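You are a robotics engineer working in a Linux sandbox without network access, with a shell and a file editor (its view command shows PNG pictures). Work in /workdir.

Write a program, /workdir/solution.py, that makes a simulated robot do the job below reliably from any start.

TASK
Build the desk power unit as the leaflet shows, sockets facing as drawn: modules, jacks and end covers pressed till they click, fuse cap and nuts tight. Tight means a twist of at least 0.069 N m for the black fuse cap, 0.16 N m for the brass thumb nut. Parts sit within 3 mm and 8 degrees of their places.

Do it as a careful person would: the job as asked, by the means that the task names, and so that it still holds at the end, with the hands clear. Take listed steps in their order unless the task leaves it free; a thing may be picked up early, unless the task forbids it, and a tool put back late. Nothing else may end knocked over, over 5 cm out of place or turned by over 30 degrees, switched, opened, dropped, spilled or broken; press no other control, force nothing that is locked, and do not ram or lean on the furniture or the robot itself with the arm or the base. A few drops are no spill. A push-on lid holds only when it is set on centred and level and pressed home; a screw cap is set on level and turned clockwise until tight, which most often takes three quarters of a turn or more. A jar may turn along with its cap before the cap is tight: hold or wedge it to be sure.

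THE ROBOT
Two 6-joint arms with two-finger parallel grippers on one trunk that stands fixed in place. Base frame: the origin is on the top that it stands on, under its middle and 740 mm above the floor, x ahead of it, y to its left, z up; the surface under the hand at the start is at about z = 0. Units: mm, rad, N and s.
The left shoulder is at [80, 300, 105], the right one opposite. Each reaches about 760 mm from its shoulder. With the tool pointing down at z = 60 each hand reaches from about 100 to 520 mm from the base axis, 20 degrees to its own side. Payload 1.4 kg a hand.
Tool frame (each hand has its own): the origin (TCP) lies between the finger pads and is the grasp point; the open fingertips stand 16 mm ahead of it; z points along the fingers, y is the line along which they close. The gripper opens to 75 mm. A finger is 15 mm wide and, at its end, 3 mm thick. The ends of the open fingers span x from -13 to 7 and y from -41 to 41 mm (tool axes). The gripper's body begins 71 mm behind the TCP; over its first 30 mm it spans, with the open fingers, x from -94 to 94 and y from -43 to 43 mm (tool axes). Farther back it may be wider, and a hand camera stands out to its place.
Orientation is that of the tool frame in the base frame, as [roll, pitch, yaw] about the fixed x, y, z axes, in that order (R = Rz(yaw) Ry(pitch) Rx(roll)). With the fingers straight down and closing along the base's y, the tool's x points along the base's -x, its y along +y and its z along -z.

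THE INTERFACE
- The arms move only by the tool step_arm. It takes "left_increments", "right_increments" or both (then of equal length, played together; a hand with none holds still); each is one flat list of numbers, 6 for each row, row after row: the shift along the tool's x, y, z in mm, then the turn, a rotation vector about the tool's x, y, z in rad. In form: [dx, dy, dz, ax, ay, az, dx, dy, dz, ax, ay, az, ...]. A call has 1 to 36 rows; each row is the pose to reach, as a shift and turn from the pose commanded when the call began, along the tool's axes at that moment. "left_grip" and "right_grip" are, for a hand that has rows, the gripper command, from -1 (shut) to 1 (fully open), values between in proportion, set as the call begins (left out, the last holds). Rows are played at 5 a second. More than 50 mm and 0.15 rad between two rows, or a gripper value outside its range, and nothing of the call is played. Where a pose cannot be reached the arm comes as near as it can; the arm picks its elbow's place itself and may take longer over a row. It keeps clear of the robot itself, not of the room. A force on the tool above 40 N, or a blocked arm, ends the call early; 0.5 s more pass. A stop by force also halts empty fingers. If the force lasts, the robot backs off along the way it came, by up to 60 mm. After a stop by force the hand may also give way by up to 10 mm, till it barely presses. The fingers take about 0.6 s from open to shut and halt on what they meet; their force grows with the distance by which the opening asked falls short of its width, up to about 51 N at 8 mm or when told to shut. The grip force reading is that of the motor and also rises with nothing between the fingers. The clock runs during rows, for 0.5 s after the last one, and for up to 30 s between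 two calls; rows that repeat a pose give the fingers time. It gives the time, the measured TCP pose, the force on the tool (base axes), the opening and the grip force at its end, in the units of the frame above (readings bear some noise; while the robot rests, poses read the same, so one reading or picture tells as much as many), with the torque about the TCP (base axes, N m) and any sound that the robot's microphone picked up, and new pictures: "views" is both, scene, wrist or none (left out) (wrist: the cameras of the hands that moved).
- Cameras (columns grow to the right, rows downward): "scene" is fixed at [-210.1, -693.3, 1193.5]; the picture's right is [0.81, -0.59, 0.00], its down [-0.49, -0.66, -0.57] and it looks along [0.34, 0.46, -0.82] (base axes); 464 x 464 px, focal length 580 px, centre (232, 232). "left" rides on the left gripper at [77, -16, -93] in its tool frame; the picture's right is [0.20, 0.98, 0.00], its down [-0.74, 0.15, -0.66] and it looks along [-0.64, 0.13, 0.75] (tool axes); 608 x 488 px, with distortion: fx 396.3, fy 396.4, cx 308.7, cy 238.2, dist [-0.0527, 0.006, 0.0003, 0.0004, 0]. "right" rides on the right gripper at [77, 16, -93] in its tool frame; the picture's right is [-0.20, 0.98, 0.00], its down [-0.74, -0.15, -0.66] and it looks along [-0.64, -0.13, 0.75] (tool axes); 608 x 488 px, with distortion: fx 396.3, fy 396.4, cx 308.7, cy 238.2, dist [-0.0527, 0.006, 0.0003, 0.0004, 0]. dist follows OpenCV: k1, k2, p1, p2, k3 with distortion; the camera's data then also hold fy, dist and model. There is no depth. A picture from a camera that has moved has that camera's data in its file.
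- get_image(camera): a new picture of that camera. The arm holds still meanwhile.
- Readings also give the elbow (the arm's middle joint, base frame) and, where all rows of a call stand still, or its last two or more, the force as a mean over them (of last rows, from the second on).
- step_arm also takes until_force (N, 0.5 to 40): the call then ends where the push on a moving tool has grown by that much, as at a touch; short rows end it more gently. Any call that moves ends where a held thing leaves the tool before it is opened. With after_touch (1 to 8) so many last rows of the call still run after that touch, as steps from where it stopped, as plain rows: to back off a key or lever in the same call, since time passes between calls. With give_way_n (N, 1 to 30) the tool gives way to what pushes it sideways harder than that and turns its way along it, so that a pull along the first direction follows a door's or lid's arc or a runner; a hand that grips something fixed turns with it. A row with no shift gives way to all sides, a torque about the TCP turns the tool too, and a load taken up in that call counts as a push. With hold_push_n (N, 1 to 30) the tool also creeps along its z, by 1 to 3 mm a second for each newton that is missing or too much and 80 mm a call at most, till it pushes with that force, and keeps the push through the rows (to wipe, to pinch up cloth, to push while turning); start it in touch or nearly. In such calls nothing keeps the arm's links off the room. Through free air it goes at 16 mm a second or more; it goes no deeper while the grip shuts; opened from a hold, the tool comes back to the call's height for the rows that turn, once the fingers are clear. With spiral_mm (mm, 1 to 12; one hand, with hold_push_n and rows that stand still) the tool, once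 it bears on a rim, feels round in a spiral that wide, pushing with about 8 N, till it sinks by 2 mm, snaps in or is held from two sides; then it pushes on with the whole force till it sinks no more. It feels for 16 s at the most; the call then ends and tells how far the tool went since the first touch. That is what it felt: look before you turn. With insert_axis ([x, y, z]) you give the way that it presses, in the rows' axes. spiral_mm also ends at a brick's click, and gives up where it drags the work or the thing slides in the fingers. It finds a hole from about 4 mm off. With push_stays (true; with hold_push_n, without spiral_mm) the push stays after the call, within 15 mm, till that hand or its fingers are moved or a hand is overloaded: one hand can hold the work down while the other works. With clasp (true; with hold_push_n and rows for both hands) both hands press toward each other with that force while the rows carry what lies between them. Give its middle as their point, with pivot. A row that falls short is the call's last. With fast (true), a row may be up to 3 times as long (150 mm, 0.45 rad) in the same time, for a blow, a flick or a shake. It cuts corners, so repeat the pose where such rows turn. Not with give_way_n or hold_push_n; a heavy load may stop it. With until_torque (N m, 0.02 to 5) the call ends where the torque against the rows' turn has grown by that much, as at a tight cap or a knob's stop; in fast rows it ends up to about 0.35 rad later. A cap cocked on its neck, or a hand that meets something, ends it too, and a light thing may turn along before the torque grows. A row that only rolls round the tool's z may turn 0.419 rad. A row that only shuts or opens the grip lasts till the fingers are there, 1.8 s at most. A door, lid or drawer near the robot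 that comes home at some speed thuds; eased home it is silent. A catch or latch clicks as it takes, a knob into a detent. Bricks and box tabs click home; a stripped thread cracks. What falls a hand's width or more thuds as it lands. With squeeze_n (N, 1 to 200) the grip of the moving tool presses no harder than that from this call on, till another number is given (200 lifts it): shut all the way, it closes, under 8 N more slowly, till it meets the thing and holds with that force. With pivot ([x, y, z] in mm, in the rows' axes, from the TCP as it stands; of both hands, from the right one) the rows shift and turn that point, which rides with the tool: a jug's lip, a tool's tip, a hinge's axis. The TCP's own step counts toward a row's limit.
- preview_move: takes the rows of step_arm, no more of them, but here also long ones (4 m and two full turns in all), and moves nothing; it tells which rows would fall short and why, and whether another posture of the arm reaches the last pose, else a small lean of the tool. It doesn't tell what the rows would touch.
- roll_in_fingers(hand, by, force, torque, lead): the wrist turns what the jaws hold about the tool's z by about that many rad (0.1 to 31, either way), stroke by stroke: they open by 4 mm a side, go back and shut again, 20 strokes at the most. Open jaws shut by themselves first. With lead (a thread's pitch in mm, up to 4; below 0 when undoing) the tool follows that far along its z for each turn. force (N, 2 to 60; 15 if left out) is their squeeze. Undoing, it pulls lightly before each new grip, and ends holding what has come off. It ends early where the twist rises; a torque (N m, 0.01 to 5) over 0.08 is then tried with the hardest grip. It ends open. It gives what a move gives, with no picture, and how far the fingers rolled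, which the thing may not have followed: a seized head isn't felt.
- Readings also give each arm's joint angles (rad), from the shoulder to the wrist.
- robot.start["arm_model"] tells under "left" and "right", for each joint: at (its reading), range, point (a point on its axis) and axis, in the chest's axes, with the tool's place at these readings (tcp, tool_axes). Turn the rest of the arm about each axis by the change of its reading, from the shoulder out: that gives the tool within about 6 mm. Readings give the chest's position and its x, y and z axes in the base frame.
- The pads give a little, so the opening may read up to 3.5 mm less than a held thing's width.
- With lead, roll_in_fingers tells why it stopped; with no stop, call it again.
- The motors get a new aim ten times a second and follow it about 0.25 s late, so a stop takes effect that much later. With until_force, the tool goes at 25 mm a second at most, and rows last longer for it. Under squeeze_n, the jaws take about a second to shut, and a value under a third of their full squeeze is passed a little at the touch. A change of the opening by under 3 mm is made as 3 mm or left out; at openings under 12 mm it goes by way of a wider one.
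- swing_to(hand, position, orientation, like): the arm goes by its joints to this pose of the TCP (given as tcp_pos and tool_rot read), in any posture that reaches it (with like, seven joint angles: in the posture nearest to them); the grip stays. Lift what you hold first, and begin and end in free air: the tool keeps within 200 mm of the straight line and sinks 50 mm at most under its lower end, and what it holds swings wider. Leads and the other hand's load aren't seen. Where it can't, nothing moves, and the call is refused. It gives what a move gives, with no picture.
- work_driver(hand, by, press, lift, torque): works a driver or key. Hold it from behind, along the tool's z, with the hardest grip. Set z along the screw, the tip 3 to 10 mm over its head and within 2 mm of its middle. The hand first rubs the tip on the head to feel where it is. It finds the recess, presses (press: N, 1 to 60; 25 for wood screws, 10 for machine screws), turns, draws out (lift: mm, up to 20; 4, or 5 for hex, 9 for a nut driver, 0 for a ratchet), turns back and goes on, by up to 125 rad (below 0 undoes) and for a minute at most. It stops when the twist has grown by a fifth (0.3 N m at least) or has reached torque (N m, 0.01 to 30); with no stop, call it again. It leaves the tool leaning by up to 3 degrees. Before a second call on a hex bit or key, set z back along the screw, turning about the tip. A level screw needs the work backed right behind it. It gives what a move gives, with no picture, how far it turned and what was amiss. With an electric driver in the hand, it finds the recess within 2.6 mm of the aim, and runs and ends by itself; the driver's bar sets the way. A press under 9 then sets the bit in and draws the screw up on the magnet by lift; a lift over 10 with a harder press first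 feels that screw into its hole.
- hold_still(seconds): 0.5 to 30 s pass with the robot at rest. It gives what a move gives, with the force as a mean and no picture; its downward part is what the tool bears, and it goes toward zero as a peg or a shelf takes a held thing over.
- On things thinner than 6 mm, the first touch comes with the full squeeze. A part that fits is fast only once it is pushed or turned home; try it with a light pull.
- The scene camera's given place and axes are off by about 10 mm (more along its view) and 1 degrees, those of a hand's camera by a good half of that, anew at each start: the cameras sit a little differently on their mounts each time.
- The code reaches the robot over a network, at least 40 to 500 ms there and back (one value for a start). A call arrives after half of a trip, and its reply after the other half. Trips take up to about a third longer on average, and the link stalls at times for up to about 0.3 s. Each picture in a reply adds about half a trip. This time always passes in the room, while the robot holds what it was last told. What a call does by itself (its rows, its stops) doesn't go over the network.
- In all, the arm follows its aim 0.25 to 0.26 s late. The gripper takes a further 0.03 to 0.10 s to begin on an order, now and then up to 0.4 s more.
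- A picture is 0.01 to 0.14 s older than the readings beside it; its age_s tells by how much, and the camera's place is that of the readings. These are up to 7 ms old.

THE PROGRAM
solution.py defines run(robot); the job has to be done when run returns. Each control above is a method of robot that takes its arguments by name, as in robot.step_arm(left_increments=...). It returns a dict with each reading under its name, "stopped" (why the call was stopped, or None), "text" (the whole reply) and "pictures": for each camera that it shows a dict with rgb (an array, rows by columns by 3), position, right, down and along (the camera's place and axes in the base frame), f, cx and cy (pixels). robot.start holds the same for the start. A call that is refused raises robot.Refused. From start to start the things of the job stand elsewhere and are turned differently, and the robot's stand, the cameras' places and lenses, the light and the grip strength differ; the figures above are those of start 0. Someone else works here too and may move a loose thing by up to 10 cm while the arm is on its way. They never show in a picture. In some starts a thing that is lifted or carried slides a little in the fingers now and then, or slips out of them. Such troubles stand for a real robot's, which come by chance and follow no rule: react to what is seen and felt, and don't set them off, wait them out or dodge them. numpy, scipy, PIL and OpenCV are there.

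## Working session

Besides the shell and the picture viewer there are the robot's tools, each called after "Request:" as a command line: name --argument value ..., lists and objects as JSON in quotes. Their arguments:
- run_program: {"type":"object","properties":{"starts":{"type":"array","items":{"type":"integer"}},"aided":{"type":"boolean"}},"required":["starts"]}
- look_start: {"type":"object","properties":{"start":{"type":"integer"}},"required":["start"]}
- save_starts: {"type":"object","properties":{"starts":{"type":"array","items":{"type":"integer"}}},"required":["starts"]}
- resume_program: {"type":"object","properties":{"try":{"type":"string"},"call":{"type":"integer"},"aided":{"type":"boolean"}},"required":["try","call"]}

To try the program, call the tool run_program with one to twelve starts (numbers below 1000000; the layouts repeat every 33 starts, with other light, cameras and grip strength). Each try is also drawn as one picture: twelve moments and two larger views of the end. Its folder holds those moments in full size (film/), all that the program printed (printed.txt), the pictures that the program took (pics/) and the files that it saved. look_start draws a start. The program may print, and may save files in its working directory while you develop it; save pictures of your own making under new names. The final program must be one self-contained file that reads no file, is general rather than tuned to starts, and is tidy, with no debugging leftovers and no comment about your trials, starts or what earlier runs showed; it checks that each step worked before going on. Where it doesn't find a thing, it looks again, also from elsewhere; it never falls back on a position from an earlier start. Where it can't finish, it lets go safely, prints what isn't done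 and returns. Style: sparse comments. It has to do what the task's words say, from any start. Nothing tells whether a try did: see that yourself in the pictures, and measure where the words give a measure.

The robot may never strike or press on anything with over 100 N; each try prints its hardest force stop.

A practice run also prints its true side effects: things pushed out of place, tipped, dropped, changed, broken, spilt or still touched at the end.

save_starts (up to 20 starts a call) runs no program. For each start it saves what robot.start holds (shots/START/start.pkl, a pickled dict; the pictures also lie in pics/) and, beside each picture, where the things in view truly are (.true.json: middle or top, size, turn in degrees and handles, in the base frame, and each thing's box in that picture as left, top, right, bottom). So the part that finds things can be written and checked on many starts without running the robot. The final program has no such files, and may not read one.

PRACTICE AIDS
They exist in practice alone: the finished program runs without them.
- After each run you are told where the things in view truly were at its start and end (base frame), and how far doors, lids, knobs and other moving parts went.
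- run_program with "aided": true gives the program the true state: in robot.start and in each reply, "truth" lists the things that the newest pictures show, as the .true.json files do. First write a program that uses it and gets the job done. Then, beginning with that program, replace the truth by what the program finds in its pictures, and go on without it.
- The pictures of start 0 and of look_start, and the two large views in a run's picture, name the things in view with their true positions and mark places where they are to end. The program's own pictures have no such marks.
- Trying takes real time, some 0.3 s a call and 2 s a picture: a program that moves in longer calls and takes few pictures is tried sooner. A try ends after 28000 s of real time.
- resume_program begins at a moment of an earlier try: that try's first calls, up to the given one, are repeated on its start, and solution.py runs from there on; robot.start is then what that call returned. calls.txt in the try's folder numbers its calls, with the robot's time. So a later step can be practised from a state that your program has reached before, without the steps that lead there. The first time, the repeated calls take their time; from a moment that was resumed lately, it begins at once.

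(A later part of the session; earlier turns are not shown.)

```bash
cd /workdir && ps aux | grep rp2 | head -3; cat src/75_hands.py
```

```text
agent    10169  0.0  0.0   4320  2640 ?        S    03:20   0:00 grep rp2
# ---------------------------------------------------------------- taking and putting down

def slides(moves):
    """Moves of a part between the fingers: across them, along them and about their pads."""
    return [shift(x, 0, z) @ about((0, 0, 10), turn(y=swing)) for x, z, swing in np.reshape(moves, (-1, 3))]


# A held part has stayed, crept or slipped: where to begin its fit, its spread, the reaches and the score that will do.
SLIPS = [([np.eye(4)], (0.14, 0.4, 0.1, 0.004, 0.004, 0.004), (4, 3), 0.85),
         (slides(np.r_[np.eye(4, 3), -np.eye(3)] * (1.5, 1.5, 0.06)), (0.4, 0.4, 0.6, 0.008, 0.012, 0.008), (6, 3), 0.72),
         (slides(grid((-4, 4), (-6, 0, 6, 12), np.arange(-5, 6) * 0.2)), (3, 0.4, 3, 0.008, 0.1, 0.008), (14, 7, 3), 0)]


def squared(kind, hold):
    """The hold as the fingers force it to be: the part midway between them and flat against them."""
    line = hold[:3, :3] @ unit(hold[1, :3] * (1, 1, 0) if kind.round else hold[1, :3].round())
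    hold = about((0, 0, 10), turn(*np.cross(line, (0, 1, 0)))) @ hold
    return shift(y=-apply(hold, kind.shape.centre)[1]) @ hold


class Handler(Mover):
    """Finds parts, takes them and puts them down till a hand holds them as they are needed."""

    def __init__(self, robot):
        super().__init__(robot)
        self.width, self.origin, self.used = 0., None, []
        self.rebuffs, self.block_tries, self.written_off = 0, 6, 0

    def glide(self, arm, *tools, stride=14., **options):
        """Goes straight through these true poses."""
        way = [arm.aim(between(a, b, share)) for a, b in itertools.pairwise((arm.tool, *tools)) for share in (0.5, 1)]
        rows = paced([arm.command] + way, stride)
        self.play(arm, rows + rows[-1:], **options)

    def settle(self, arm, tool, within):
        for _ in range(3):
            miss = apart(arm.tool, tool, arm.held.shape.radius if arm.held else 30)
            if within < miss < 7 and abs(arm.reading('wrist_force')[2]) < 12:
                arm.trim()
                self.glide(arm, tool)

    def rise(self, arm, height, **options):
        self.glide(arm, arm.raised(arm.tool, min(height, 12)), arm.raised(arm.tool, height), **options)

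    def make_way(self, arm):
        for other in self.rig.arms:
            if other is not arm:
                self.park(other)

    def look(self, arm):
        view = self.picture(arm)
        if arm.held:
            self.see_load(arm, view)
        self.world.locate(view)
        return view

    def holds(self, arm):
        return max(self.width - 6.5, 2) < arm.gap < self.width + 3.5

    def check_grip(self, arm, body):
        if not self.holds(arm):
            raise Failed(f'the {body.kind.name} is not in the fingers as it should be')

    def see_load(self, arm, view):
        """Finds how the held part sits in the fingers, and hides it from the rest of the fitting."""
        body, tool, tries, areas = arm.held, arm.tool, [], []
        self.check_grip(arm, body)
        for starts, spread, reaches, enough in SLIPS:
            for slide in starts:
                body.place(tool @ slide @ squared(body.kind, arm.hold))
                body.loosen(spread, tool[:3, :3])
                score = support(fit([(view, body)], self.world.bodies, reaches))
                doubt = bool(tries) * np.interp(apart(tool @ arm.hold, body.pose), (0, 4, 30), (0.07, 0.11, 0.15))
                gain, area = agreement(view, body, self.world.bodies)
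                areas.append(area + 50)
                tries.append((score - doubt, gain / max(areas[0], areas[-1]), inv(tool) @ body.pose))
            if max(found[0] for found in tries) > enough:
                break
        body.score, _, hold = max(tries, key=lambda found: found[0] + found[1] * (body.kind is not FUSE))
        if body.score < 0.3:
            raise Failed(f'the {body.kind.name} has shifted in the fingers')
        body.place(tool @ hold)
        if body.kind in HOLLOW:
            orient(view, body, [])
        arm.hold = inv(tool) @ body.pose
        view.hand.append((body.shape, inv(view.pose) @ body.pose))
        view.labels[view.cover([(body.shape, body.pose)], 5)] = HIDDEN

    def inspect(self, body, view):
        """Takes a close look at a lying part. Returns whether it is what and where it was believed to be."""
        def belief(score, guess):
            if guess is body:
                return score + (0.25 if body.kind in HOLLOW else 0.04)
            return score - surplus(guess, world.bodies)

        world, before, centre = self.world, body.pose, body.centre
        world.loose.remove(body)
        scene, guesses = near(world.bodies, centre, 150), [body]
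        if body.kind in LOOSE:
            guesses += [Body(body.kind, about(centre, spin) @ before, body.propped) for spin in spins(4)[1:]]
            guesses += [Body(NUT, before @ about(NUT.shape.centre, turn(y=np.pi)), body.propped)] * (body.kind is NUT)
            guesses += [guess for blob in blobs(view, unexplained(view, scene))
                        if blob.alone > 0.7 and norm(blob.spot - centre) < 30 for guess in likely(blob)]
        score, best = max(compare(guesses, [view], scene, (12, 6, 3)), key=lambda pair: belief(*pair), default=(0, None))
        if best:
            best.merit, best.score = 1., score
            world.loose.append(best)
            if best.kind in HOLLOW:
                orient(view, best, scene)
            if best.kind is NUMBER and not best.certainty:
                read_number(view, best, scene)
        else:
            body.place(before)
            world.lose(body)
        return best is body and apart(before, body.pose) < 8

    def search(self, views, kind):
        """Takes one more picture in search of a part."""
        world = self.world
        if len(views) > 22:
            raise Failed(f'the {kind.name} is nowhere to be seen')
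        if len(views) % 10 == 0:
            world.seen = np.minimum(world.seen, 0)
            for lost in world.lost.values():
                if world.short_of(lost.kind) > 0:
                    world.doubt(lost.centre)
        views.append(self.scout(world.interest(), self.rig.arms))
        world.locate(views[-1])
        world.chart(views[-1:])
        world.note(views[-1])

    def find_group(self, group):
        """Searches for a long thing and what is joined to it, till it has been seen from end to end."""
        views, kind = [], group[0].kind
        while True:
            self.search(views, kind)
            rough = find_long(kind, views, self.world.bodies)
            if rough:
                ends = apply(rough.pose, np.outer(BOTH, (kind.shape.high[0] + 25, 0, 0)))
                unseen = [end for end in ends if not any(view.label_at(view.project(end)) for view in views)]
                for end in unseen:
                    self.world.doubt(end)
                if len(views) > (7 if unseen else 2):
                    fit_group(group, rough.pose, views, self.world.bodies)
                    if group[0].score > 0.4:
                        return group

    def probe(self, views):
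        """After every second view, seeks the lost parts on top of other things."""
        world = self.world
        for lost in world.lost.values():
            if world.short_of(lost.kind) > 0 and len(views) % 2 == 0:
                world.loose += find_propped(world, lost, views, self.dice)

    def find_frame(self):
        """Searches the top for the frame; if it has slipped from the fingers, first the unit."""
        world, views = self.world, []
        while FRAME in world.lost and world.lost[FRAME].centre[2] > RIM and len(views) < 8 and not world.lying(FRAME):
            self.search(views, FRAME)
            self.probe(views)
        if not world.lying(FRAME):
            world.loose += self.find_group([Body(FRAME, np.eye(4))])
            world.lost.pop(FRAME, None)

    def find(self, kind):
        """The best known part of a kind. Other parts that have gone missing are sought too, so as not to be hit."""
        world, views = self.world, []
        if kind is FUSE and self.block_tries and not world.lying(FUSE):
            self.block_tries -= 1
            fuse = Body(FUSE, self.find(BLOCK).pose @ shift(z=5.2))
            world.loose.append(fuse)
        if kind is FRAME:
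            self.find_frame()
        while not world.lying(kind) or world.missing > self.written_off and len(views) < 8:
            self.search(views, kind)
            world.revise(views)
            if kind is FUSE and not world.lying(FUSE):
                world.loose += find_fuse(views[-1], world.bodies, world.on_top)
            self.probe(views)
        self.written_off = world.missing
        return max(world.lying(kind), key=lambda body: (body.propped, body.merit == 1, body.score))

    def way_back(self, arm, body, tool, width):
        """Where the hand can set a part down again: where it lay or, if that is on the unit, on a free spot."""
        low = apply(body.pose, body.shape.points)[:, 2].min()
        if low < FLOOR - 0.3:
            return tool
        low = min(low, headroom(tool[None], width)[0] - 3)
        tools = np.array([shift(*(spot - body.centre)[:2], -low) @ tool for spot in SPOTS])
        return tools[np.argmin(strain(arm, tools, width, self.world, slant=1) - 0.1 * self.world.openness(SPOTS, body).clip(max=50))]

    def take(self, arm, body, grasp, width):
        self.make_way(arm)
        self.width, self.origin = width, self.way_back(arm, body, body.pose @ grasp, width)
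        self.used.append((arm, grasp))
        self.travel(arm, arm.raised(body.pose @ grasp, 42), width + 2 * SPARE, 'wrist')
        view = self.look(arm)
        unchanged = self.inspect(body, view)
        self.world.revise([view])
        tool = body.pose @ grasp
        if not unchanged or body not in self.world.loose or self.world.room(arm, arm.solve(tool[None])[0], width, [body]) < -2:
            return False
        self.glide(arm, arm.raised(tool, 22), tool, stride=10, until_force=20)
        self.settle(arm, tool, 1.2)
        if apart(arm.tool, tool) > 3.5:
            raise Failed(f'the {arm.side} hand does not get down to the {body.kind.name}')
        self.wait(arm, 5, 0, squeeze_n=15 if body.kind is FUSE else 45 if body.kind in MODULES else 30)
        self.check_grip(arm, body)
        self.world.loose.remove(body)
        self.block_tries *= body.kind is not FUSE
        arm.held, arm.hold, body.propped = body, squared(body.kind, inv(arm.tool) @ body.pose), False
        self.rise(arm, 45, views='wrist')
        self.see_load(arm, self.picture(arm))
        return True

    def let_go(self, arm):
        body, arm.held = arm.held, None
        body.place(arm.tool @ arm.hold)
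        self.play(arm, [arm.read] * 2, self.width + 2 * SPARE)
        return body

    def put(self, arm, tipped, place):
        """Sets the held part down, unless it has slid in the fingers or the place has been taken."""
        planned = tipped @ inv(arm.hold)
        self.travel(arm, arm.raised(planned, 40), views='wrist')
        self.world.revise([self.look(arm)])
        tool = tipped @ inv(arm.hold)
        if apart(planned, tool) > 6 or self.world.room(arm, arm.solve(tool[None])[0], self.width) < -1:
            return
        self.glide(arm, arm.raised(tool, 12), shift(z=0.3) @ tool, stride=8)
        body = self.let_go(arm)
        body.place(shift(*(body.centre - apply(place, body.shape.centre))[:2]) @ place)
        self.world.loose.append(body)
        self.rise(arm, 45)

    def drag(self, body):
        """Draws a part towards the open with the shut fingertips on its top, or the frame with them in its window."""
        def ease(arm, tools):
            q, margin = arm.solve(tools)
            return np.min([world.room(arm, q, -SPARE, [body], parked=True), 100 * margin, headroom(tools, 0)], 0).clip(max=ROOMY)

        world, (length, depth) = self.world, (45, 8) if body.kind is FRAME else (60, 4)
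        moves = circle(length, 0, n=16)
        spots = body.centre * (1, 1, 0) + moves
        gains = np.min([world.openness(spots, body), spots[:, 0] - 70, 500 - from_shoulders(spots).min(0)], 0)
        move = shift(*moves[np.argmax(gains)])
        top = body.centre + UP * np.min((body.shape.high - body.shape.centre) / (np.abs(body.pose[2, :3]) + 1e-6))
        tools = np.array([pose(DOWN, top) @ spin @ turn(*tilt) @ shift(-1, 0, -TIP) for spin in spins(24)
                          for tilt in grid((0, -0.35, 0.35), np.arange(-4, 4) * 0.2).reshape(-1, 2)])
        eases = np.array([np.minimum(ease(arm, tools), ease(arm, move @ tools)) for arm in self.rig.arms])
        side, best = np.unravel_index(np.argmax(eases - 4 * tools[:, 2, 2]), eases.shape)
        if eases[side, best] > 1:
            arm, tool = self.rig.arms[side], shift(z=-depth) @ tools[best]
            self.make_way(arm)
            self.travel(arm, arm.raised(tool, 30), 0)
            self.glide(arm, tool, move @ tool, stride=5)
            self.rise(arm, 45)

    def rebuff(self, body):
        """After a vain try at a part it is looked for afresh; after several it is first drawn into the open."""
        self.rebuffs += 1
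        self.world.lose(body)
        if self.rebuffs > 1 and body.score > 0.75 and body.kind is not FUSE:
            self.recover(keep=False)
            self.drag(body)

    def fetch(self, kind, goals, lean):
        """Returns the arm that holds the part ready for one of the goals, and the number of that goal."""
        for _ in range(12):
            arm = next((arm for arm in self.rig.arms if arm.held), None)
            body = arm.held if arm else self.find(kind)
            route = Route(self.world, self.rig.arms, body, goals, lean)
            if not arm:
                try:
                    arm, grasp, width = route.first_grasp(self.used, 18 + 2 * self.rebuffs ** 2)
                    if not self.take(arm, body, grasp, width):
                        continue
                except Failed:
                    if body in self.world.loose:
                        self.rebuff(body)
                    raise
            goal, stop = route.next_place(arm, self.width)
            if not stop:
                return arm, goal
            self.put(arm, *stop)
        raise Failed(f'the {kind.name} could not be taken as it is needed')

    def unload(self, arm):
        """Takes back what the hand holds, and sets it down by feel."""
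        self.travel(arm, arm.raised(self.origin, 35))
        self.rig.step({arm: paced([arm.command, arm.aim(self.origin)], 4)}, until_force=12)
        self.world.lose(self.let_go(arm))
        self.rise(arm, 45)

    def back_off(self, arm):
        """Frees a hand that the robot has halted next to its own foot or shoulder."""
        reads = np.array([shift(*move) @ arm.read for move in circle(12, 8, n=12)])
        self.play(arm, [reads[np.argmax(arm.leeway(inverse(arm.side, reads)[0], arm.gap))]] * 2)

    def recover(self, keep):
        """Lifts the hands clear after a mishap. With `keep`, a part that is still seen in the fingers stays there."""
        text = self.rig.reply['text']
        for arm in self.rig.arms:
            if re.search(arm.side + " hand out of reach.*robot's body", text):
                self.back_off(arm)
            if arm.held and not self.holds(arm):
                self.play(arm, [arm.read] * 3)
            if arm.held and arm.gap < 2:
                arm.held.place(arm.tool @ arm.hold)
                self.world.lose(arm.held)
                arm.held = None
            low = self.lowest(arm, arm.joints[None])[0]
            if low < CRUISE - 5:
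                self.play(arm, [arm.read] * 2, arm.gap + 8 if arm.shut and not arm.held else None)
                self.rise(arm, CRUISE - low)
                arm.command = arm.read
            if arm.held and keep:
                with contextlib.suppress(Failed):
                    self.see_load(arm, self.picture(arm))
                    continue
            if arm.held:
                self.unload(arm)

    def persist(self, action, *arguments, tries=12):
        for attempt in range(tries):
            try:
                if attempt:
                    self.recover(keep=attempt % 3 > 0)
                return action(*arguments)
            except Failed as trouble:
                if attempt == tries - 1:
                    raise
                print('trying again:', trouble)
```

```bash
cd /workdir && cat src/70_route.py src/25_parts.py
```

```text
# ---------------------------------------------------------------- choosing grasps

NEVER, NOTCH, LEVEL = 99., 7.5 * DEG, 0.17
NUDGES = grid((0, -4, 4, -9, 9, -15, 15, -22, 22), (0, -NOTCH / 3, NOTCH / 3), (0, -0.17, 0.17)).reshape(-1, 3)
ROUND_NUDGES = grid((0, 1.3, 2.6, 4), (0, -NOTCH / 3, NOTCH / 3), np.arange(24) * 15 * DEG).reshape(-1, 3)
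SOLE = SPHERES[np.unique(np.argmax(Rotation.random(600, 0).apply(UP) @ SPHERES[:, :3].T + SPHERES[:, 3], 1))]


class Grasps:
    """All ways to hold a kind of part: tool poses in its frame with the fingertips just far enough over it."""

    def __init__(self, kind):
        shape, rows = kind.shape, []
        wide = shape.points[np.abs(shape.points[:, 1]) > shape.high[1] - 0.01, 2]
        low, high = np.r_[shape.low[:2], max(wide.min(), kind.grip)], np.r_[shape.high[:2], wide.max()]
        for axis, sign, angle in itertools.product(kind.axes, BOTH, np.arange(48) * NOTCH):
            y = sign * np.eye(3)[axis]
            z = rot(y * angle) @ (np.eye(3)[0] if axis == 2 else -UP)
            centre = np.where(y, shape.centre, (low + high) / 2)
            entry = np.min((high - low) / 2 / (np.abs(z) + 1e-6))
            bite = np.clip(0.75 * entry, min(8.5, entry + 2), 13)
            at = pose(np.c_[np.cross(y, z), y, z], centre + (bite - entry - TIP) * z)
            if kind is FUSE and abs(z[0]) > 0.7:
                beyond = apply(at, [(-11, 0, TIP), (7, 0, TIP)])[:, 0] * np.sign(z[0])
                at = shift((1.6 - beyond.max()) * np.sign(z[0])) @ at
            rows.append((at, (shape.high - shape.low)[axis], max(min(2 * entry - 1, 22) - bite, 0) * (not kind.round)))
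        self.poses, self.widths, self.deeper = (np.array(column) for column in zip(*rows))
        numbers = np.arange(len(rows)).reshape(-1, 48)
        self.akin = np.array([np.roll(numbers, notch, 1).ravel() for notch in (0, -1, 1)]).T


def headroom(tools, widths):
    """How far the hand is above the top."""
    heights = tools[:, 2, :3] @ SOLE[:, :3].T + np.outer(tools[:, 2, 1] * widths / 2, SOLE[:, 4]) - SOLE[:, 3]
    return heights.min(1) + tools[:, 2, 3]


def strain(arm, tools, widths, world=None, ignore=(), slant=LEVEL):
    """How unwelcome each tool pose is, counted in set-downs; without a world only reach and the top count."""
    costs, widths = np.full(len(tools), NEVER, np.float32), np.broadcast_to(widths, len(tools))
    q, margin = arm.solve(tools)
    good = np.flatnonzero((margin > 0.02) & (np.abs(tools[:, 2, 1]) < slant) & (tools[:, 2, 0] < 0.87))
    margin = np.minimum(margin[good], arm.solve(shift(z=12) @ tools[good])[1] + 0.02)
    above = headroom(tools[good], widths[good])
    costs[good] = np.where((margin > 0.02) & (above > 0.8), np.interp(margin, (0.02, 0.08, 0.2), (1.5, 0.25, 0))
                           + np.interp(above, (0.8, 2, 4), (1.5, 0.15, 0)) + 0.3 * (1 - tools[good, 2, 2] ** 2), NEVER)
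    good = np.flatnonzero(costs < NEVER)
    if world and len(good):
        room = world.room(arm, q[good], widths[good], ignore, parked=True)
        costs[good] += np.interp(room, (0, 0.5, 2.5, 5, ROOMY), (NEVER, 4, 0.6, 0.2, 0))
    return costs


class Route:
    """The cheapest chains of grasps and set-downs that bring a part to one of its goals."""

    def __init__(self, world, arms, body, goals, lean):
        self.world, self.arms, self.body, self.goals, self.lean = world, arms, body, goals, lean
        kind = body.kind
        self.grasps, self.tipping = Grasps(kind), 1. if kind is FUSE else 0.25
        self.slant = 0.5 if body.propped else LEVEL
        self.final = np.array([np.min([self.closing(arm, goal @ self.grasps.poses, self.grasps.widths) for goal in goals], 0)
                               for arm in arms])
        places, fees = [], []
        for (spot, room), rest in itertools.product(self.spots(), kind.rests):
            alike = len(kind.twins) if abs(rest[2, 2]) > 0.9 and not kind.round else 1
            for yaw in spins(12)[:12 // alike]:
                places.append(shift(*spot) @ yaw @ rest)
                fees.append(1 + 6 / room + 1.5 * (kind is FUSE)
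                            + (rest[2, 2] < 0.9) * (2 if kind.round else 0.2 + 0.3 * (abs(rest[2, 0]) < 0.9)))
        self.places, self.fees, self.checked = np.array(places), np.float32(fees), np.zeros(len(places), bool)
        self.costs = np.array([self.at(place @ self.grasps.poses) for place in places])

    def spots(self):
        """Free spots of the top, well spread over the arms' reach, each with the room round the part."""
        world, found, room = self.world, [], self.world.openness(SPOTS, self.body)
        reach = from_shoulders(SPOTS)
        for count, off in [(8, reach.max(0) - 380)] + [(6, np.abs(r - 310) - 70) for r in reach]:
            worth = np.where((room > 10) & (at_cells(world.top, SPOTS) > 0) & (SPOTS[:, 0] > 110),
                             np.minimum(room, 70) - 0.5 * np.maximum(off, 0), -1e3)
            for _ in range(count):
                best = np.argmax(worth)
                found += [(SPOTS[best], room[best])] * int(worth[best] > -1e3)
                worth[norm(SPOTS - SPOTS[best]) < 65] = -1e3
        return found or [(np.zeros(3), 1e-3)]

    def closing(self, arm, tools, widths):
        lean = np.arccos(np.clip(-tools[:, 2, 2], -1, 1))
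        costs = strain(arm, np.where((lean < 2.2 * self.lean)[:, None, None], tools, np.eye(4)), widths, self.world, [self.body])
        return costs + (lean / self.lean) ** 2

    def at(self, tools, world=None):
        """The strain of each arm with each grasp, given the tool poses that these come to."""
        costs = np.full((len(self.arms), len(tools)), NEVER, np.float32)
        level = (np.abs(tools[:, 2, 1]) < self.slant) & (tools[:, 2, 2] < -0.4)
        tools, widths = tools[level], self.grasps.widths[level]
        costs[:, level] = [strain(arm, tools, widths, world, [self.body], self.slant) for arm in self.arms]
        return costs

    def solve(self, choose):
        """Calls `choose` with the cost to go from each place and from each grasp, till its whole chain is checked.

        A part may be set down tipped by one notch; it then rights itself.
        """
        akin, tipping = self.grasps.akin, self.tipping * np.array([0, 1, 1])
        while True:
            held = self.final
            for _ in range(4):
                onward = (self.costs + held).min((1, 2)) + self.fees + np.float32(0.25) * ~self.checked
                held = np.float32(np.minimum(self.final, ((self.costs + onward[:, None, None]).min(0)[:, akin] + tipping).min(2)))
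            cost, choice, place, grasp = choose(onward, held)
            chain = []
            while len(chain) < 5:
                if place is not None:
                    chain.append(place)
                    grasp = np.unravel_index(np.argmin(self.costs[place] + held), held.shape)
                if self.final[grasp] <= held[grasp] + 1e-4:
                    break
                place = np.argmin((self.costs[:, grasp[0], akin[grasp[1]]] + tipping).min(1) + onward)
            if cost >= NEVER:
                raise Failed(f'no hand can bring the {self.body.kind.name} to its place')
            if self.checked[chain].all():
                return cost, choice, chain
            for place in chain:
                if not self.checked[place]:
                    self.costs[place] = self.at(self.places[place] @ self.grasps.poses, self.world)
                    self.checked[place] = True

    def nudged(self, slide, tilt, skew):
        """The tool poses of all grasps, slid, tilted and skewed, and the strain of each. On round parts they slide up."""
        body, shape = self.body, self.body.shape
        grasps, half = self.grasps.poses @ about((0, 0, TIP), turn(y=tilt)), shape.high - shape.centre
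        if body.kind.round:
            tools, fee = shift(z=slide) @ body.pose @ turn(z=skew) @ grasps, 0.6 * slide
        else:
            tools, fee = body.pose @ grasps, 0.15 * abs(slide) + 15 * abs(skew)
            tools[:, :3, 3] += slide * np.cross(tools[:, :3, 1], UP)
            tools = about(body.centre, turn(z=skew)) @ tools
        depth = -outside(np.abs((inv(body.pose) @ tools @ (-1, 0, TIP - 3, 1))[:, :3] - shape.centre) - half)
        fee = fee + 8 * np.maximum(np.abs(tools[:, 2, 1]) - LEVEL, 0)
        return tools, self.at(tools, self.world) + NEVER * (depth < 3) * (body.kind is not FUSE) + fee + 6 * abs(tilt)

    def first_grasp(self, used, most):
        """The arm, the grasp and the width with which to take the part from where it lies; rather none used before."""
        def choose(_, held):
            grasp = np.unravel_index(np.argmin(here + held), held.shape)
            return (here + held)[grasp], grasp, None, grasp

        nudges = ROUND_NUDGES if self.body.kind.round else NUDGES
        tools, ways = (np.array(column) for column in zip(*(self.nudged(*nudge) for nudge in nudges)))
        for arm, grasp in used:
            ways[:, self.arms.index(arm)] += np.exp(-6 * ((tools - self.body.pose @ grasp)[..., :3, :3] ** 2).sum((2, 3)))
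        here = ways.min(0)
        cost, (a, g), chain = self.solve(choose)
        if cost > most:
            raise Failed(f'the {self.body.kind.name} lies too awkwardly to be taken')
        arm, width, grasp = self.arms[a], self.grasps.widths[g], inv(self.body.pose) @ tools[np.argmin(ways[:, a, g]), g]
        grasps = np.array([grasp @ shift(z=z) for z in np.arange(0, self.grasps.deeper[g] + 0.1)])
        costs = sum(strain(arm, place @ grasps, width, self.world, [self.body], self.slant)
                    for place in [self.body.pose, *self.places[chain[:1]]])
        if not chain:
            costs += np.min([self.closing(arm, goal @ grasps, width) for goal in self.goals], 0)
        return arm, grasps[np.argmin(costs - 0.06 * np.arange(len(grasps)))], width

    def tipped(self, hold, notch):
        """All places, with the part tipped about the line along which the fingers close."""
        shape = self.body.shape
        poses = self.places @ about(shape.centre, turn(*hold[1, :3] * notch * NOTCH))
        poses[:, 2, 3] = -(poses[:, 2, :3] @ shape.points.T).min(1)
        return poses

    def next_place(self, arm, width):
        """As this arm now holds the part: the number of its goal, or else where to set it down and how it will lie."""
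        def choose(onward, _):
            for _ in range(300):
                best = np.unravel_index(np.argmin(there + onward), there.shape)
                if sure[best]:
                    break
                there[best] += strain(arm, tools[best][None], width, self.world, [self.body])[0] - bare[best]
                sure[best] = True
            best = np.unravel_index(np.argmin(there + onward + NEVER * ~sure), there.shape)
            return (there + onward)[best], best, best[1], None

        if self.body.kind.round:
            holds = arm.hold @ turn(z=np.arctan2(-arm.hold[1, 0], arm.hold[1, 1])) @ spins(2)
            arm.hold = holds[np.argmin(holds[:, 2, :3] @ self.body.kind.rests[1][2, :3])]
        direct = self.closing(arm, self.goals @ inv(arm.hold), width)
        if direct.min() > 1.2:
            notches = np.arange(-5, 6)
            poses = np.array([self.tipped(arm.hold, notch) for notch in notches])
            tools = poses @ inv(arm.hold)
            bare = np.array([strain(arm, row, width) for row in tools])
            there, sure = bare + self.tipping * np.abs(notches)[:, None] ** 3, np.zeros(bare.shape, bool)
            try:
                cost, best, _ = self.solve(choose)
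                if cost < direct.min() - 0.3:
                    return None, (poses[best], self.places[best[1]])
            except Failed:
                if direct.min() >= NEVER:
                    raise
        return np.argmin(direct), None


# ---------------------------------------------------------------- parts

def spins(n):
    return np.array([turn(z=2 * np.pi * k / n) for k in range(n)])


class Kind:
    """A sort of thing, drawn upright about the middle of its foot: x along the housing, y away from the robot.

    `grip` is the height above which the pads may hold it, `axes` are the lines along which they may close and
    `turns` tells how often it looks the same in one turn about z.
    """

    def __init__(self, name, solids, marks=(), count=1, grip=0., axes=(), turns=2):
        self.name, self.shape, self.count = name, Shape(solids, marks), count
        self.grip, self.axes, self.round = grip, axes, turns == ROUND
        self.twins = spins(turns)
        sides = [(1, 0, 0), (0, 1, 0), (-1, 0, 0), (0, -1, 0)][:max(4 // turns, 1)]
        self.rests = [shift(*-self.shape.centre * (1, 1, 0))] + [self.rest(down) for down in sides + [(0, 0, 1)] if axes]

    def rest(self, down):
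        """The pose, centred over the origin, in which it lies on the face that looks this way."""
        centre, faces = self.shape.centre, ConvexHull(self.shape.points).equations
        normal = faces[np.argmin(faces[:, :3] @ down / (faces @ np.r_[centre, 1])), :3] * (np.abs(down) + UP > 0)
        R = Rotation.align_vectors([-UP], [unit(normal)])[0].as_matrix()
        return pose(R, np.r_[-(R @ centre)[:2], -(self.shape.points @ R[2]).min()])


def module(name, colour, half, solids=(), marks=(), foot=None, axes=(0, 1, 2), **more):
    solids = [box(foot or colour, half - 1.45, 20.3, 0, 22.1, chamfer=1.8), box(colour, half, 22.35, 22.1, TOP), *solids]
    return Kind(name, solids, marks, grip=22., axes=axes, **more)


ROUND, TOP, BOTH = 24, 39.9, (-1, 1)
WALLS = -180 + 22.5 * np.array([0, 1, 2, 4, 6, 8, 10, 11, 15, 16])
FLOOR, RIM, FASCIA, STUD_X, STUD_TOP, TONGUE_X, TONGUE_TOP = 6., 27.9, 17., 197.9, 53.2, 222.5, 22.2
PORTS = dict(zip(('blue', 'green', 'orange', 'purple'), 21 * (np.arange(4) - 1.5)))
PINS = [('hole', circle(3.75, TOP, 0, 11.05))] + [('hole', circle(2.7, TOP, s * 9.55, -8)) for s in BOTH]

SWITCH = module('switch module', 'black', 10.8, [box('red', 6.2, 13, TOP, 42.6)], axes=(0, 1))
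HOLDER = module('fuse module', 'yellow', 10.8, [turned('black', [(6.9, TOP), (6.9, 46)])], [('hole', circle(3.6, 46))],
                axes=(0, 1))
WHITE = module('white socket', 'white', 22.1, marks=PINS, foot='grey', count=3, turns=1)
RED = module('red socket', 'red', 22.1, marks=PINS, turns=1)
CHARGER = module('charger module', 'grey', 10.8, marks=[('hole', square(6.5, 2.7, TOP, 0, s * 9)) for s in BOTH])
DATA = module('data module', 'black', 44.6, axes=(1, 2), turns=1,
              marks=[mark for colour, x in PORTS.items()
                     for mark in (('hole', square(7.8, 8.7, TOP, x)), (colour, square(7.5, 4.5, TOP, x, 15.5)))])
NUMBER = module('number module', 'blue', 10.8, turns=1)
FIRST_DIGIT = grid(np.arange(-7.5, 8, 0.5), np.arange(-14.5, -4.9, 0.5), [TOP]).reshape(-1, 3)
JACKS = [Kind(colour + ' jack', [box(colour, 7.4, 8.35, 0, 31, chamfer=1.65)], [('hole', square(5.8, 4.5, 31))],
              axes=(0, 1, 2)) for colour in PORTS]
FUSE = Kind('fuse', [turned('metal', [(3.1, 0), (3.1, 5.5)]), turned('white', [(2.95, 5.5), (2.95, 26.2)]),
                     turned('metal', [(3.1, 26.2), (3.1, 31.7)])], axes=(1,), turns=ROUND)
CAP = Kind('fuse cap', [turned('black', [(10.2, 0), (10.2, 18.1), (8.8, 19.5)])], [('hole', circle(7.1, 0)[::-1])],
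           axes=(1,), turns=ROUND)
NUT = Kind('thumb nut', [turned('brass', [(7, 0), (7, 3.8)]), turned('brass', [(12.2, 3.8), (12.2, 13.9)])],
           [('hole', circle(3.25, 13.9)), ('hole', circle(3.25, 0)[::-1])], count=2, grip=4., axes=(1,), turns=ROUND)
COVER = Kind('end cover', [box('black', 8.8, 28.9, 0, 38.9)], [('hole', square(4.2, 17.8, 0)[::-1])], count=2,
             axes=(0, 1, 2))
FRAME = Kind('fascia frame', [solid for s in BOTH for solid in (box('slate', 16.1, 28.7, 0, FASCIA, s * 196.5),
                                                               box('slate', 180.4, 2.8, 0, FASCIA, 0, s * 25.9))],
             [('hole', circle(3.7, FASCIA, s * STUD_X)) for s in BOTH], axes=(1,))
BLOCK = Kind('wooden block', [box('wood', 20, 20, 0, 15.4)], turns=4)
HOUSING = Kind('housing', [box('metal', 232, 28.85, 2.8, FLOOR)] + [box('metal', 1.5, 21.15, FLOOR, RIM, x) for x in WALLS[1:-1]]
               + [solid for s in BOTH for solid in (
                   box('metal', 212.8, 3.85, FLOOR, RIM, 0, s * 25), box('metal', 17.15, 21.15, FLOOR, RIM, s * 195.65),
                   turned('metal', [(2.7, RIM), (2.7, STUD_TOP - 1.5), (1.6, STUD_TOP)], s * STUD_X),
                   ('metal', [square(3.9 - c, 17.4 - c, z, s * TONGUE_X)
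                              for c, z in ((0, FLOOR), (0, TONGUE_TOP - 1.5), (1.5, TONGUE_TOP))]))])
MODULES = [SWITCH, HOLDER, WHITE, WHITE, WHITE, RED, CHARGER, DATA, NUMBER]
HOLLOW = [CAP, COVER]
LOOSE = list(dict.fromkeys(MODULES)) + JACKS + HOLLOW + [NUT, BLOCK]


def finger(s):
    rings = []
    for z, outer in (-62, 22), (-46, 19.8), (-13, 6.5), (13.6, 2.05):
        front, back, inner = np.array([6.5, -4.3, -1.05]) + np.array([1.1, -67.8, 3.9]) * (16 - z) / 78
        rings.append(square((front - back) / 2, (outer - inner) / 2, z, (front + back) / 2, s * (outer + inner) / 2))
    rings[3][[0, 3], 2] -= 1.65
    return Kind('finger', [('finger', rings[:3]), ('finger', rings[2:]), box('finger', 30, 6, -62, -44, -22, s * 16)])


FINGERS = {s: finger(s) for s in BOTH}
PALM = Shape([box('finger', 52, 70, -100, -60, x=-42)])
HAND = Shape([box('finger', 100, 62, -200, 16)])
LINKS = [Shape([turned('finger', [(38, -105), (44, 45)])]), Shape([box('finger', 37, 48, -36, UPPER_ARM + 40)]),
         Shape([box('finger', 60, 45, -40, FOREARM + 35, x=-20)]), Shape([box('finger', 70, 45, -WRIST - 35, 35)])]
STAND = Kind('stand', [turned('finger', [(47, 0), (47, 90)]), box('finger', 30, 30, 90, 200),
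                       box('finger', 120, 55, 150, 700, x=-120)]
             + [box('finger', *size, x, y) for x, y, _ in BASES.values() for size in ((37, 101, 0, 4), (30, 34, 4, 135))])
```

```bash
cd /workdir && cat src/80_job.py src/90_run.py
```

```text
# ---------------------------------------------------------------- the job

TAPS = np.array([(0, 0), (1, 0), (-1, 0), (0, 0), (0.5, 1), (0.5, -1), (-0.5, 1), (-0.5, -1)])
CLOCKWISE = np.array([turn(z=-angle) for angle in np.arange(0, 720, 4) * DEG])


class Step:
    """A part's seat on its host, the heights over it at which the part enters and catches, and how it is made fast."""

    def __init__(self, kind, host, x, z, entry, catch=0., torque=0.):
        self.kind, self.host, self.seat, self.entry, self.catch, self.torque = kind, host, shift(x, 0, z), entry, catch, torque
        self.lean = (8 if torque else 28 if kind is FUSE else 20) * DEG
        self.inside, self.sunk = max(entry - 8, catch), entry - {NUT: 1.1, CAP: 1.75}.get(kind, 3.5)
        self.proud = entry + 5 if torque else entry - 0.5 if catch else 5
        self.play = {NUT: 1.8, FRAME: 5}.get(kind, 3)
        self.taps = TAPS * (0.7 if kind.round else 2.2 if kind is FRAME else 1.3)
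        self.wall = (RIM + FASCIA - TONGUE_TOP) * (kind is COVER)


STEPS = ([Step(kind, HOUSING, x, FLOOR, RIM - FLOOR, 10 if kind is DATA else 5.5)
          for kind, x in zip(MODULES, (WALLS[:-1] + WALLS[1:]) / 2)]
         + [Step(kind, DATA, x, TOP - 20, 20, 6) for kind, x in zip(JACKS, PORTS.values())]
         + [Step(FUSE, HOLDER, 0, 20.7, 25.3), Step(CAP, HOLDER, 0, TOP, 6.2, 4.3, torque=0.069),
            Step(FRAME, HOUSING, 0, RIM, STUD_TOP - RIM)]
         + [Step(NUT, HOUSING, s * STUD_X, RIM + FASCIA, 8.3, 5.5, torque=0.16) for s in BOTH]
         + [Step(COVER, HOUSING, s * TONGUE_X, FLOOR, TONGUE_TOP - FLOOR, 6) for s in BOTH])


class Builder(Handler):
    """Guides the parts into their places and makes them fast."""

    def __init__(self, robot):
        super().__init__(robot)
        self.adrift, self.needed_fit, self.presses = False, 0., 0

    def host(self, step):
        return next(body for body in self.world.built if body.kind is step.host)

    def seat(self, step, height=0.):
        return self.host(step).pose @ step.seat @ shift(z=height)

    def find_housing(self):
        """Looks for the housing afresh, with all that is built into it."""
        world, unit = self.world, self.world.built
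        for body, x in itertools.product(unit[:1], (-170, 0, 170)):
            world.doubt(apply(body.pose, (x, 0, 0)))
        world.built = []
        try:
            unit = self.find_group(unit or [Body(HOUSING, np.eye(4))])
        finally:
            world.built = unit
        self.adrift = False

    def check_housing(self):
        self.adrift = self.world.unit_fit < self.needed_fit
        if self.adrift:
            self.needed_fit *= 0.8
            raise Failed('the housing is not where it was')

    def sight(self, arm, step):
        """Looks at the held part and its host."""
        view, host = self.look(arm), self.host(step)
        self.check_housing()
        if host.kind is not HOUSING:
            host.loosen((0.3, 0.3, 0, 0, 0, 0.005))
            fit([(view, host)], self.world.bodies, (3,))
            host.place(host.pose)

    def offset(self, arm, step):
        """The pose of the held part, as seen from its seat."""
        return inv(self.seat(step)) @ arm.tool @ arm.hold

    def has_entered(self, arm, step):
        self.sight(arm, step)
        at = self.offset(arm, step)
        return at[2, 3] < step.sunk and norm(at[:2, 3]) < step.play and at[2, 2] > np.cos(20 * DEG)

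    def wobble(self, arm, step, twins):
        """Turns a cap or nut to and fro on the rim and circles it meanwhile, so that it drops onto the thread."""
        tools = self.seat(step, step.entry - 2) @ twins @ inv(arm.hold)
        rows = [arm.aim(shift(radius * np.cos(k), radius * np.sin(k)) @ tools[min(2 * abs((k + 8) % 16 - 8), len(tools) - 1)])
                for k, radius in enumerate(np.interp(range(33), (0, 25, 32), (0.5, 2.5, 0)))]
        self.play(arm, paced([arm.command] + rows))

    def bites(self, arm, step, twins):
        """Gives a cap or nut its first turn. Returns whether it is then seen on the thread; if not, it is turned back."""
        if not self.has_entered(arm, step):
            self.wobble(arm, step, twins)
        tools = self.seat(step, step.catch - 0.5) @ twins @ inv(arm.hold)
        with contextlib.suppress(Failed):
            self.twist(arm, tools, 0.1)
            if self.has_entered(arm, step):
                return True
        self.turn_back(arm, tools)
        return False

    def guide(self, arm, step, twins):
        """Lines the held part up and lowers it, from slightly different places till it is seen to enter."""
        def tool(height):
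            berth = 0.2 * np.sign(step.seat[0, 3]) * np.clip(height - step.entry, 0, step.wall) + 0.4 * (step.kind in MODULES[:-1])
            return self.seat(step, height) @ shift(tap[0] + berth, tap[1]) @ twins[0] @ inv(arm.hold)

        def sinks(height):
            self.glide(arm, tool(height), stride=2)
            return (arm.tool - tool(height))[2, 3] < 2 or arm.reading('wrist_force')[2] < 10 + 1.5 * attempt

        def lowest():
            heights = np.arange(step.catch, step.inside + 1)
            room = self.world.room(arm, arm.solve(np.array([tool(h) for h in heights]))[0], self.width, [arm.held])
            return heights[np.argmax(np.minimum(room, 1.5))]

        def enters():
            if step.torque:
                sinks(step.catch - 1)
                return self.bites(arm, step, twins)
            return sinks(step.entry - 4.5) and sinks(step.inside) and self.has_entered(arm, step) and sinks(lowest())

        tap = step.taps[0]
        self.travel(arm, arm.raised(tool(step.entry + step.wall), 16), views='wrist')
        self.sight(arm, step)
        for attempt, tap in enumerate(step.taps):
            for _ in range(3):
                if strain(arm, tool(step.inside)[None], self.width) >= NEVER or tool(0)[2, 2] > -np.cos(2.5 * step.lean):
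                    raise Failed(f'the {step.kind.name} hangs askew')
                self.glide(arm, tool(step.entry + 3), stride=6, views='wrist')
                self.sight(arm, step)
                if apart(arm.tool, tool(step.entry + 3), step.kind.shape.radius) < 1.5:
                    break
                arm.trim()
            self.glide(arm, tool(step.entry + 1.5))
            self.settle(arm, tool(step.entry + 1.5), 0.5 + step.kind.shape.radius / 200)
            if enters():
                break
            depth = max(step.entry - self.offset(arm, step)[2, 3], 0)
            self.glide(arm, shift(z=depth) @ arm.tool, tool(step.entry + 9), views='wrist')
            self.sight(arm, step)
        else:
            raise Failed(f'the {step.kind.name} does not go in')

    def height(self, arm, step):
        """How far the newest part stands above its seat, by sight. If it has left its place, it counts as loose again."""
        world, view, body = self.world, self.picture(arm), self.world.built.pop()
        view.hand.append((body.shape, inv(view.pose) @ body.pose))
        world.locate(view)
        view.hand.pop()
        world.built.append(body)
        self.check_housing()
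        seat = self.seated(body, step)
        starts = [shift(z=z) @ seat for z in np.arange(0, step.entry + 3, 3)]
        fit_best(view, body, world.bodies, starts, (0.4, 0.4, 3, 0.02, 0.02, 0.02), (6, 3))
        height = apply(body.pose - seat, body.shape.centre)[2]
        body.place(shift(z=height) @ seat)
        if not self.rig.clicks and (body.score < 0.45 or height > step.proud):
            starts = [start @ turn(*tilt) for start in starts[::-2][:3] for tilt in [(0, 0, 0), *circle(0.3, 0, n=4)]]
            fit_best(view, body, world.bodies, starts, (3, 3, 3, 0.2, 0.2, 0.1), (14, 7, 3))
            world.loose.append(world.built.pop())
            body.propped = True
            raise Failed(f'the {step.kind.name} is not in its place')
        return height

    def seated(self, body, step):
        return min(self.seat(step) @ step.kind.twins, key=lambda at: apart(at, body.pose))

    def set_in(self, step):
        """Brings a part into its place and lets go of it."""
        twins = step.kind.twins[::1 + step.kind.round]
        arm, goal = self.fetch(step.kind, self.seat(step, step.inside) @ twins, step.lean)
        twins = self.arc(arm, step, step.catch, inv(arm.hold), arm.held) if step.torque else twins[goal:]
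        self.rig.clicks = 0
        try:
            self.guide(arm, step, twins)
        except Failed:
            if self.holds(arm) or norm(self.offset(arm, step)[:3, 3]) > step.entry + 3:
                raise
        self.world.built.append(self.let_go(arm))
        self.rise(arm, 25, views='wrist')
        self.height(arm, step)

    def press(self, step, body):
        """Pushes a part home with the fingertips."""
        gap, top = 10 if body.kind in JACKS else 37, min(body.shape.high[2], TOP)
        tips = np.array([spin @ pose(DOWN, top * UP) @ turn(y=lean) @ shift(-1, 0, -TIP)
                         for spin in spins(2) for lean in np.arange(-30, 21, 5) * DEG])
        costs = np.array([strain(arm, body.pose @ tips, gap, self.world, self.world.built) + arm.parked
                          for arm in self.rig.arms]) + 30 * (1 + tips[:, 2, 2])
        side, best = np.unravel_index(np.argmin(costs), costs.shape)
        arm, tip = self.rig.arms[side], tips[best]
        if apart(arm.tool, body.pose @ tip, 60) > 50:
            self.make_way(arm)
            self.travel(arm, shift(z=15) @ body.pose @ tip, gap, 'wrist')
            self.height(arm, step)
        self.glide(arm, shift(z=10) @ body.pose @ tip, shift(z=2) @ body.pose @ tip, stride=6, gap=gap)
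        axis = -arm.tool[2, :3]
        for _ in range(3):
            self.wait(arm, 12, hold_push_n=30, insert_axis=axis.tolist())
            if self.rig.clicks:
                break
        arm.command = arm.command @ shift(*axis * ((inv(arm.command) @ arm.read)[:3, 3] @ axis + 14))
        self.glide(arm, shift(z=16) @ body.pose @ tip, views='wrist')
        arm.command = arm.command @ shift(*axis * ((inv(arm.command) @ arm.read)[:3, 3] @ axis))
        self.presses += 1
        if self.height(arm, step) > (3 if self.rig.clicks else 0.7) or not self.rig.clicks and self.presses < 3:
            raise Failed(f'the {step.kind.name} has not clicked home')

    def arc(self, arm, step, height, grasp, body):
        """The longest run of clockwise turns through which this arm can take the part."""
        tools = self.seat(step, height) @ CLOCKWISE @ grasp
        good = strain(arm, tools, self.width + 2 * SPARE, self.world, [body]) < 3
        good[1:] &= np.abs(np.diff(arm.solve(tools)[0][:, 5])) < 0.3
        runs = ndimage.label(good)[0]
        if not runs.any():
            raise Failed(f'the {arm.side} hand cannot turn the {step.kind.name}')
        return CLOCKWISE[runs == np.argmax(np.bincount(runs)[1:]) + 1][:62]

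    def twist(self, arm, tools, torque):
        """Turns what the fingers hold through these poses. Returns whether it met that torque.

        The wrist springs back at such a stop, so it then goes a little further and stays wound up.
        """
        rows = [arm.aim(shift(z=-1) @ tool) for tool in tools[nearest(tools, arm.tool):]]
        stopped = self.rig.step({arm: paced([arm.command] + rows[:max(len(rows) - 4, 1)])[:36]}, until_torque=torque)
        if stopped and 'torque' not in stopped:
            raise Failed(stopped)
        if stopped:
            here = nearest(rows, arm.read)
            self.play(arm, paced([arm.command] + rows[here:here + 5]))
        return bool(stopped)

    def turn_back(self, arm, tools):
        rows = paced([arm.command] + [arm.aim(tool) for tool in tools[nearest(tools, arm.tool)::-1]])
        self.play(arm, rows + rows[-1:], views='wrist')

    def screw(self, step, body):
        """Turns a cap or nut down stroke by stroke, till it holds against half as much again as is asked."""
        grasp, arcs = pose(DOWN, (body.shape.high[2] - 8.5 + TIP) * UP) @ shift(1), {}
        for arm in self.rig.arms:
            with contextlib.suppress(Failed):
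                arcs[arm] = len(self.arc(arm, step, 0, grasp, body)) - 10 * arm.parked
        arm = max(arcs, key=arcs.get, default=arm)
        height, squeeze, snug = max((body.pose - self.seat(step))[2, 3], 0), 12 + 150 * step.torque, False
        self.make_way(arm)
        start = self.seat(step, height) @ self.arc(arm, step, height, grasp, body)[0] @ grasp
        self.travel(arm, shift(z=14) @ start, self.width + 2 * SPARE, 'wrist')
        for _ in range(30):
            height = np.clip(self.height(arm, step), 0, step.entry)
            tools = self.seat(step, height) @ self.arc(arm, step, height, grasp, body)[:14 if snug else None] @ grasp
            self.glide(arm, tools[0], stride=8)
            self.wait(arm, 4, 0, squeeze_n=squeeze)
            self.check_grip(arm, body)
            tight = self.twist(arm, tools, 1.5 * step.torque if snug else 0.1)
            self.wait(arm, 3, self.width + 2 * SPARE)
            arm.trim()
            if tight and snug and height < 1.5:
                return self.rise(arm, 30)
            squeeze, snug = squeeze + 6 * (snug and not tight), tight
            self.turn_back(arm, shift(z=5) @ tools)
        raise Failed(f'the {step.kind.name} does not get tight')

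    def build_in(self, step):
        """Does whatever is still missing of a step."""
        world = self.world
        if (self.adrift or not world.built) and not any(arm.held for arm in self.rig.arms):
            self.find_housing()
        if len(world.built) < STEPS.index(step) + 2:
            self.set_in(step)
        body = world.built[-1]
        if step.catch:
            (self.screw if step.torque else self.press)(step, body)
        body.place(self.seated(body, step))

    def install(self, step):
        self.used, self.rebuffs, self.needed_fit, self.presses = [], 0, 0.55, 0
        self.persist(self.build_in, step)

    def withdraw(self):
        for arm in self.rig.arms * 2:
            with contextlib.suppress(Failed):
                self.recover(keep=False)
            with contextlib.suppress(Failed):
                self.park(arm)


def run(robot):
    builder, to_do = Builder(robot), list(STEPS)
    try:
        builder.survey()
        while to_do:
            builder.install(to_do[0])
            to_do.pop(0)
    except Failed as trouble:
        print('giving up:', trouble)
    finally:
        builder.withdraw()
        print('not done: ' + ', '.join(step.kind.name for step in to_do) if to_do else 'the unit is built')
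```

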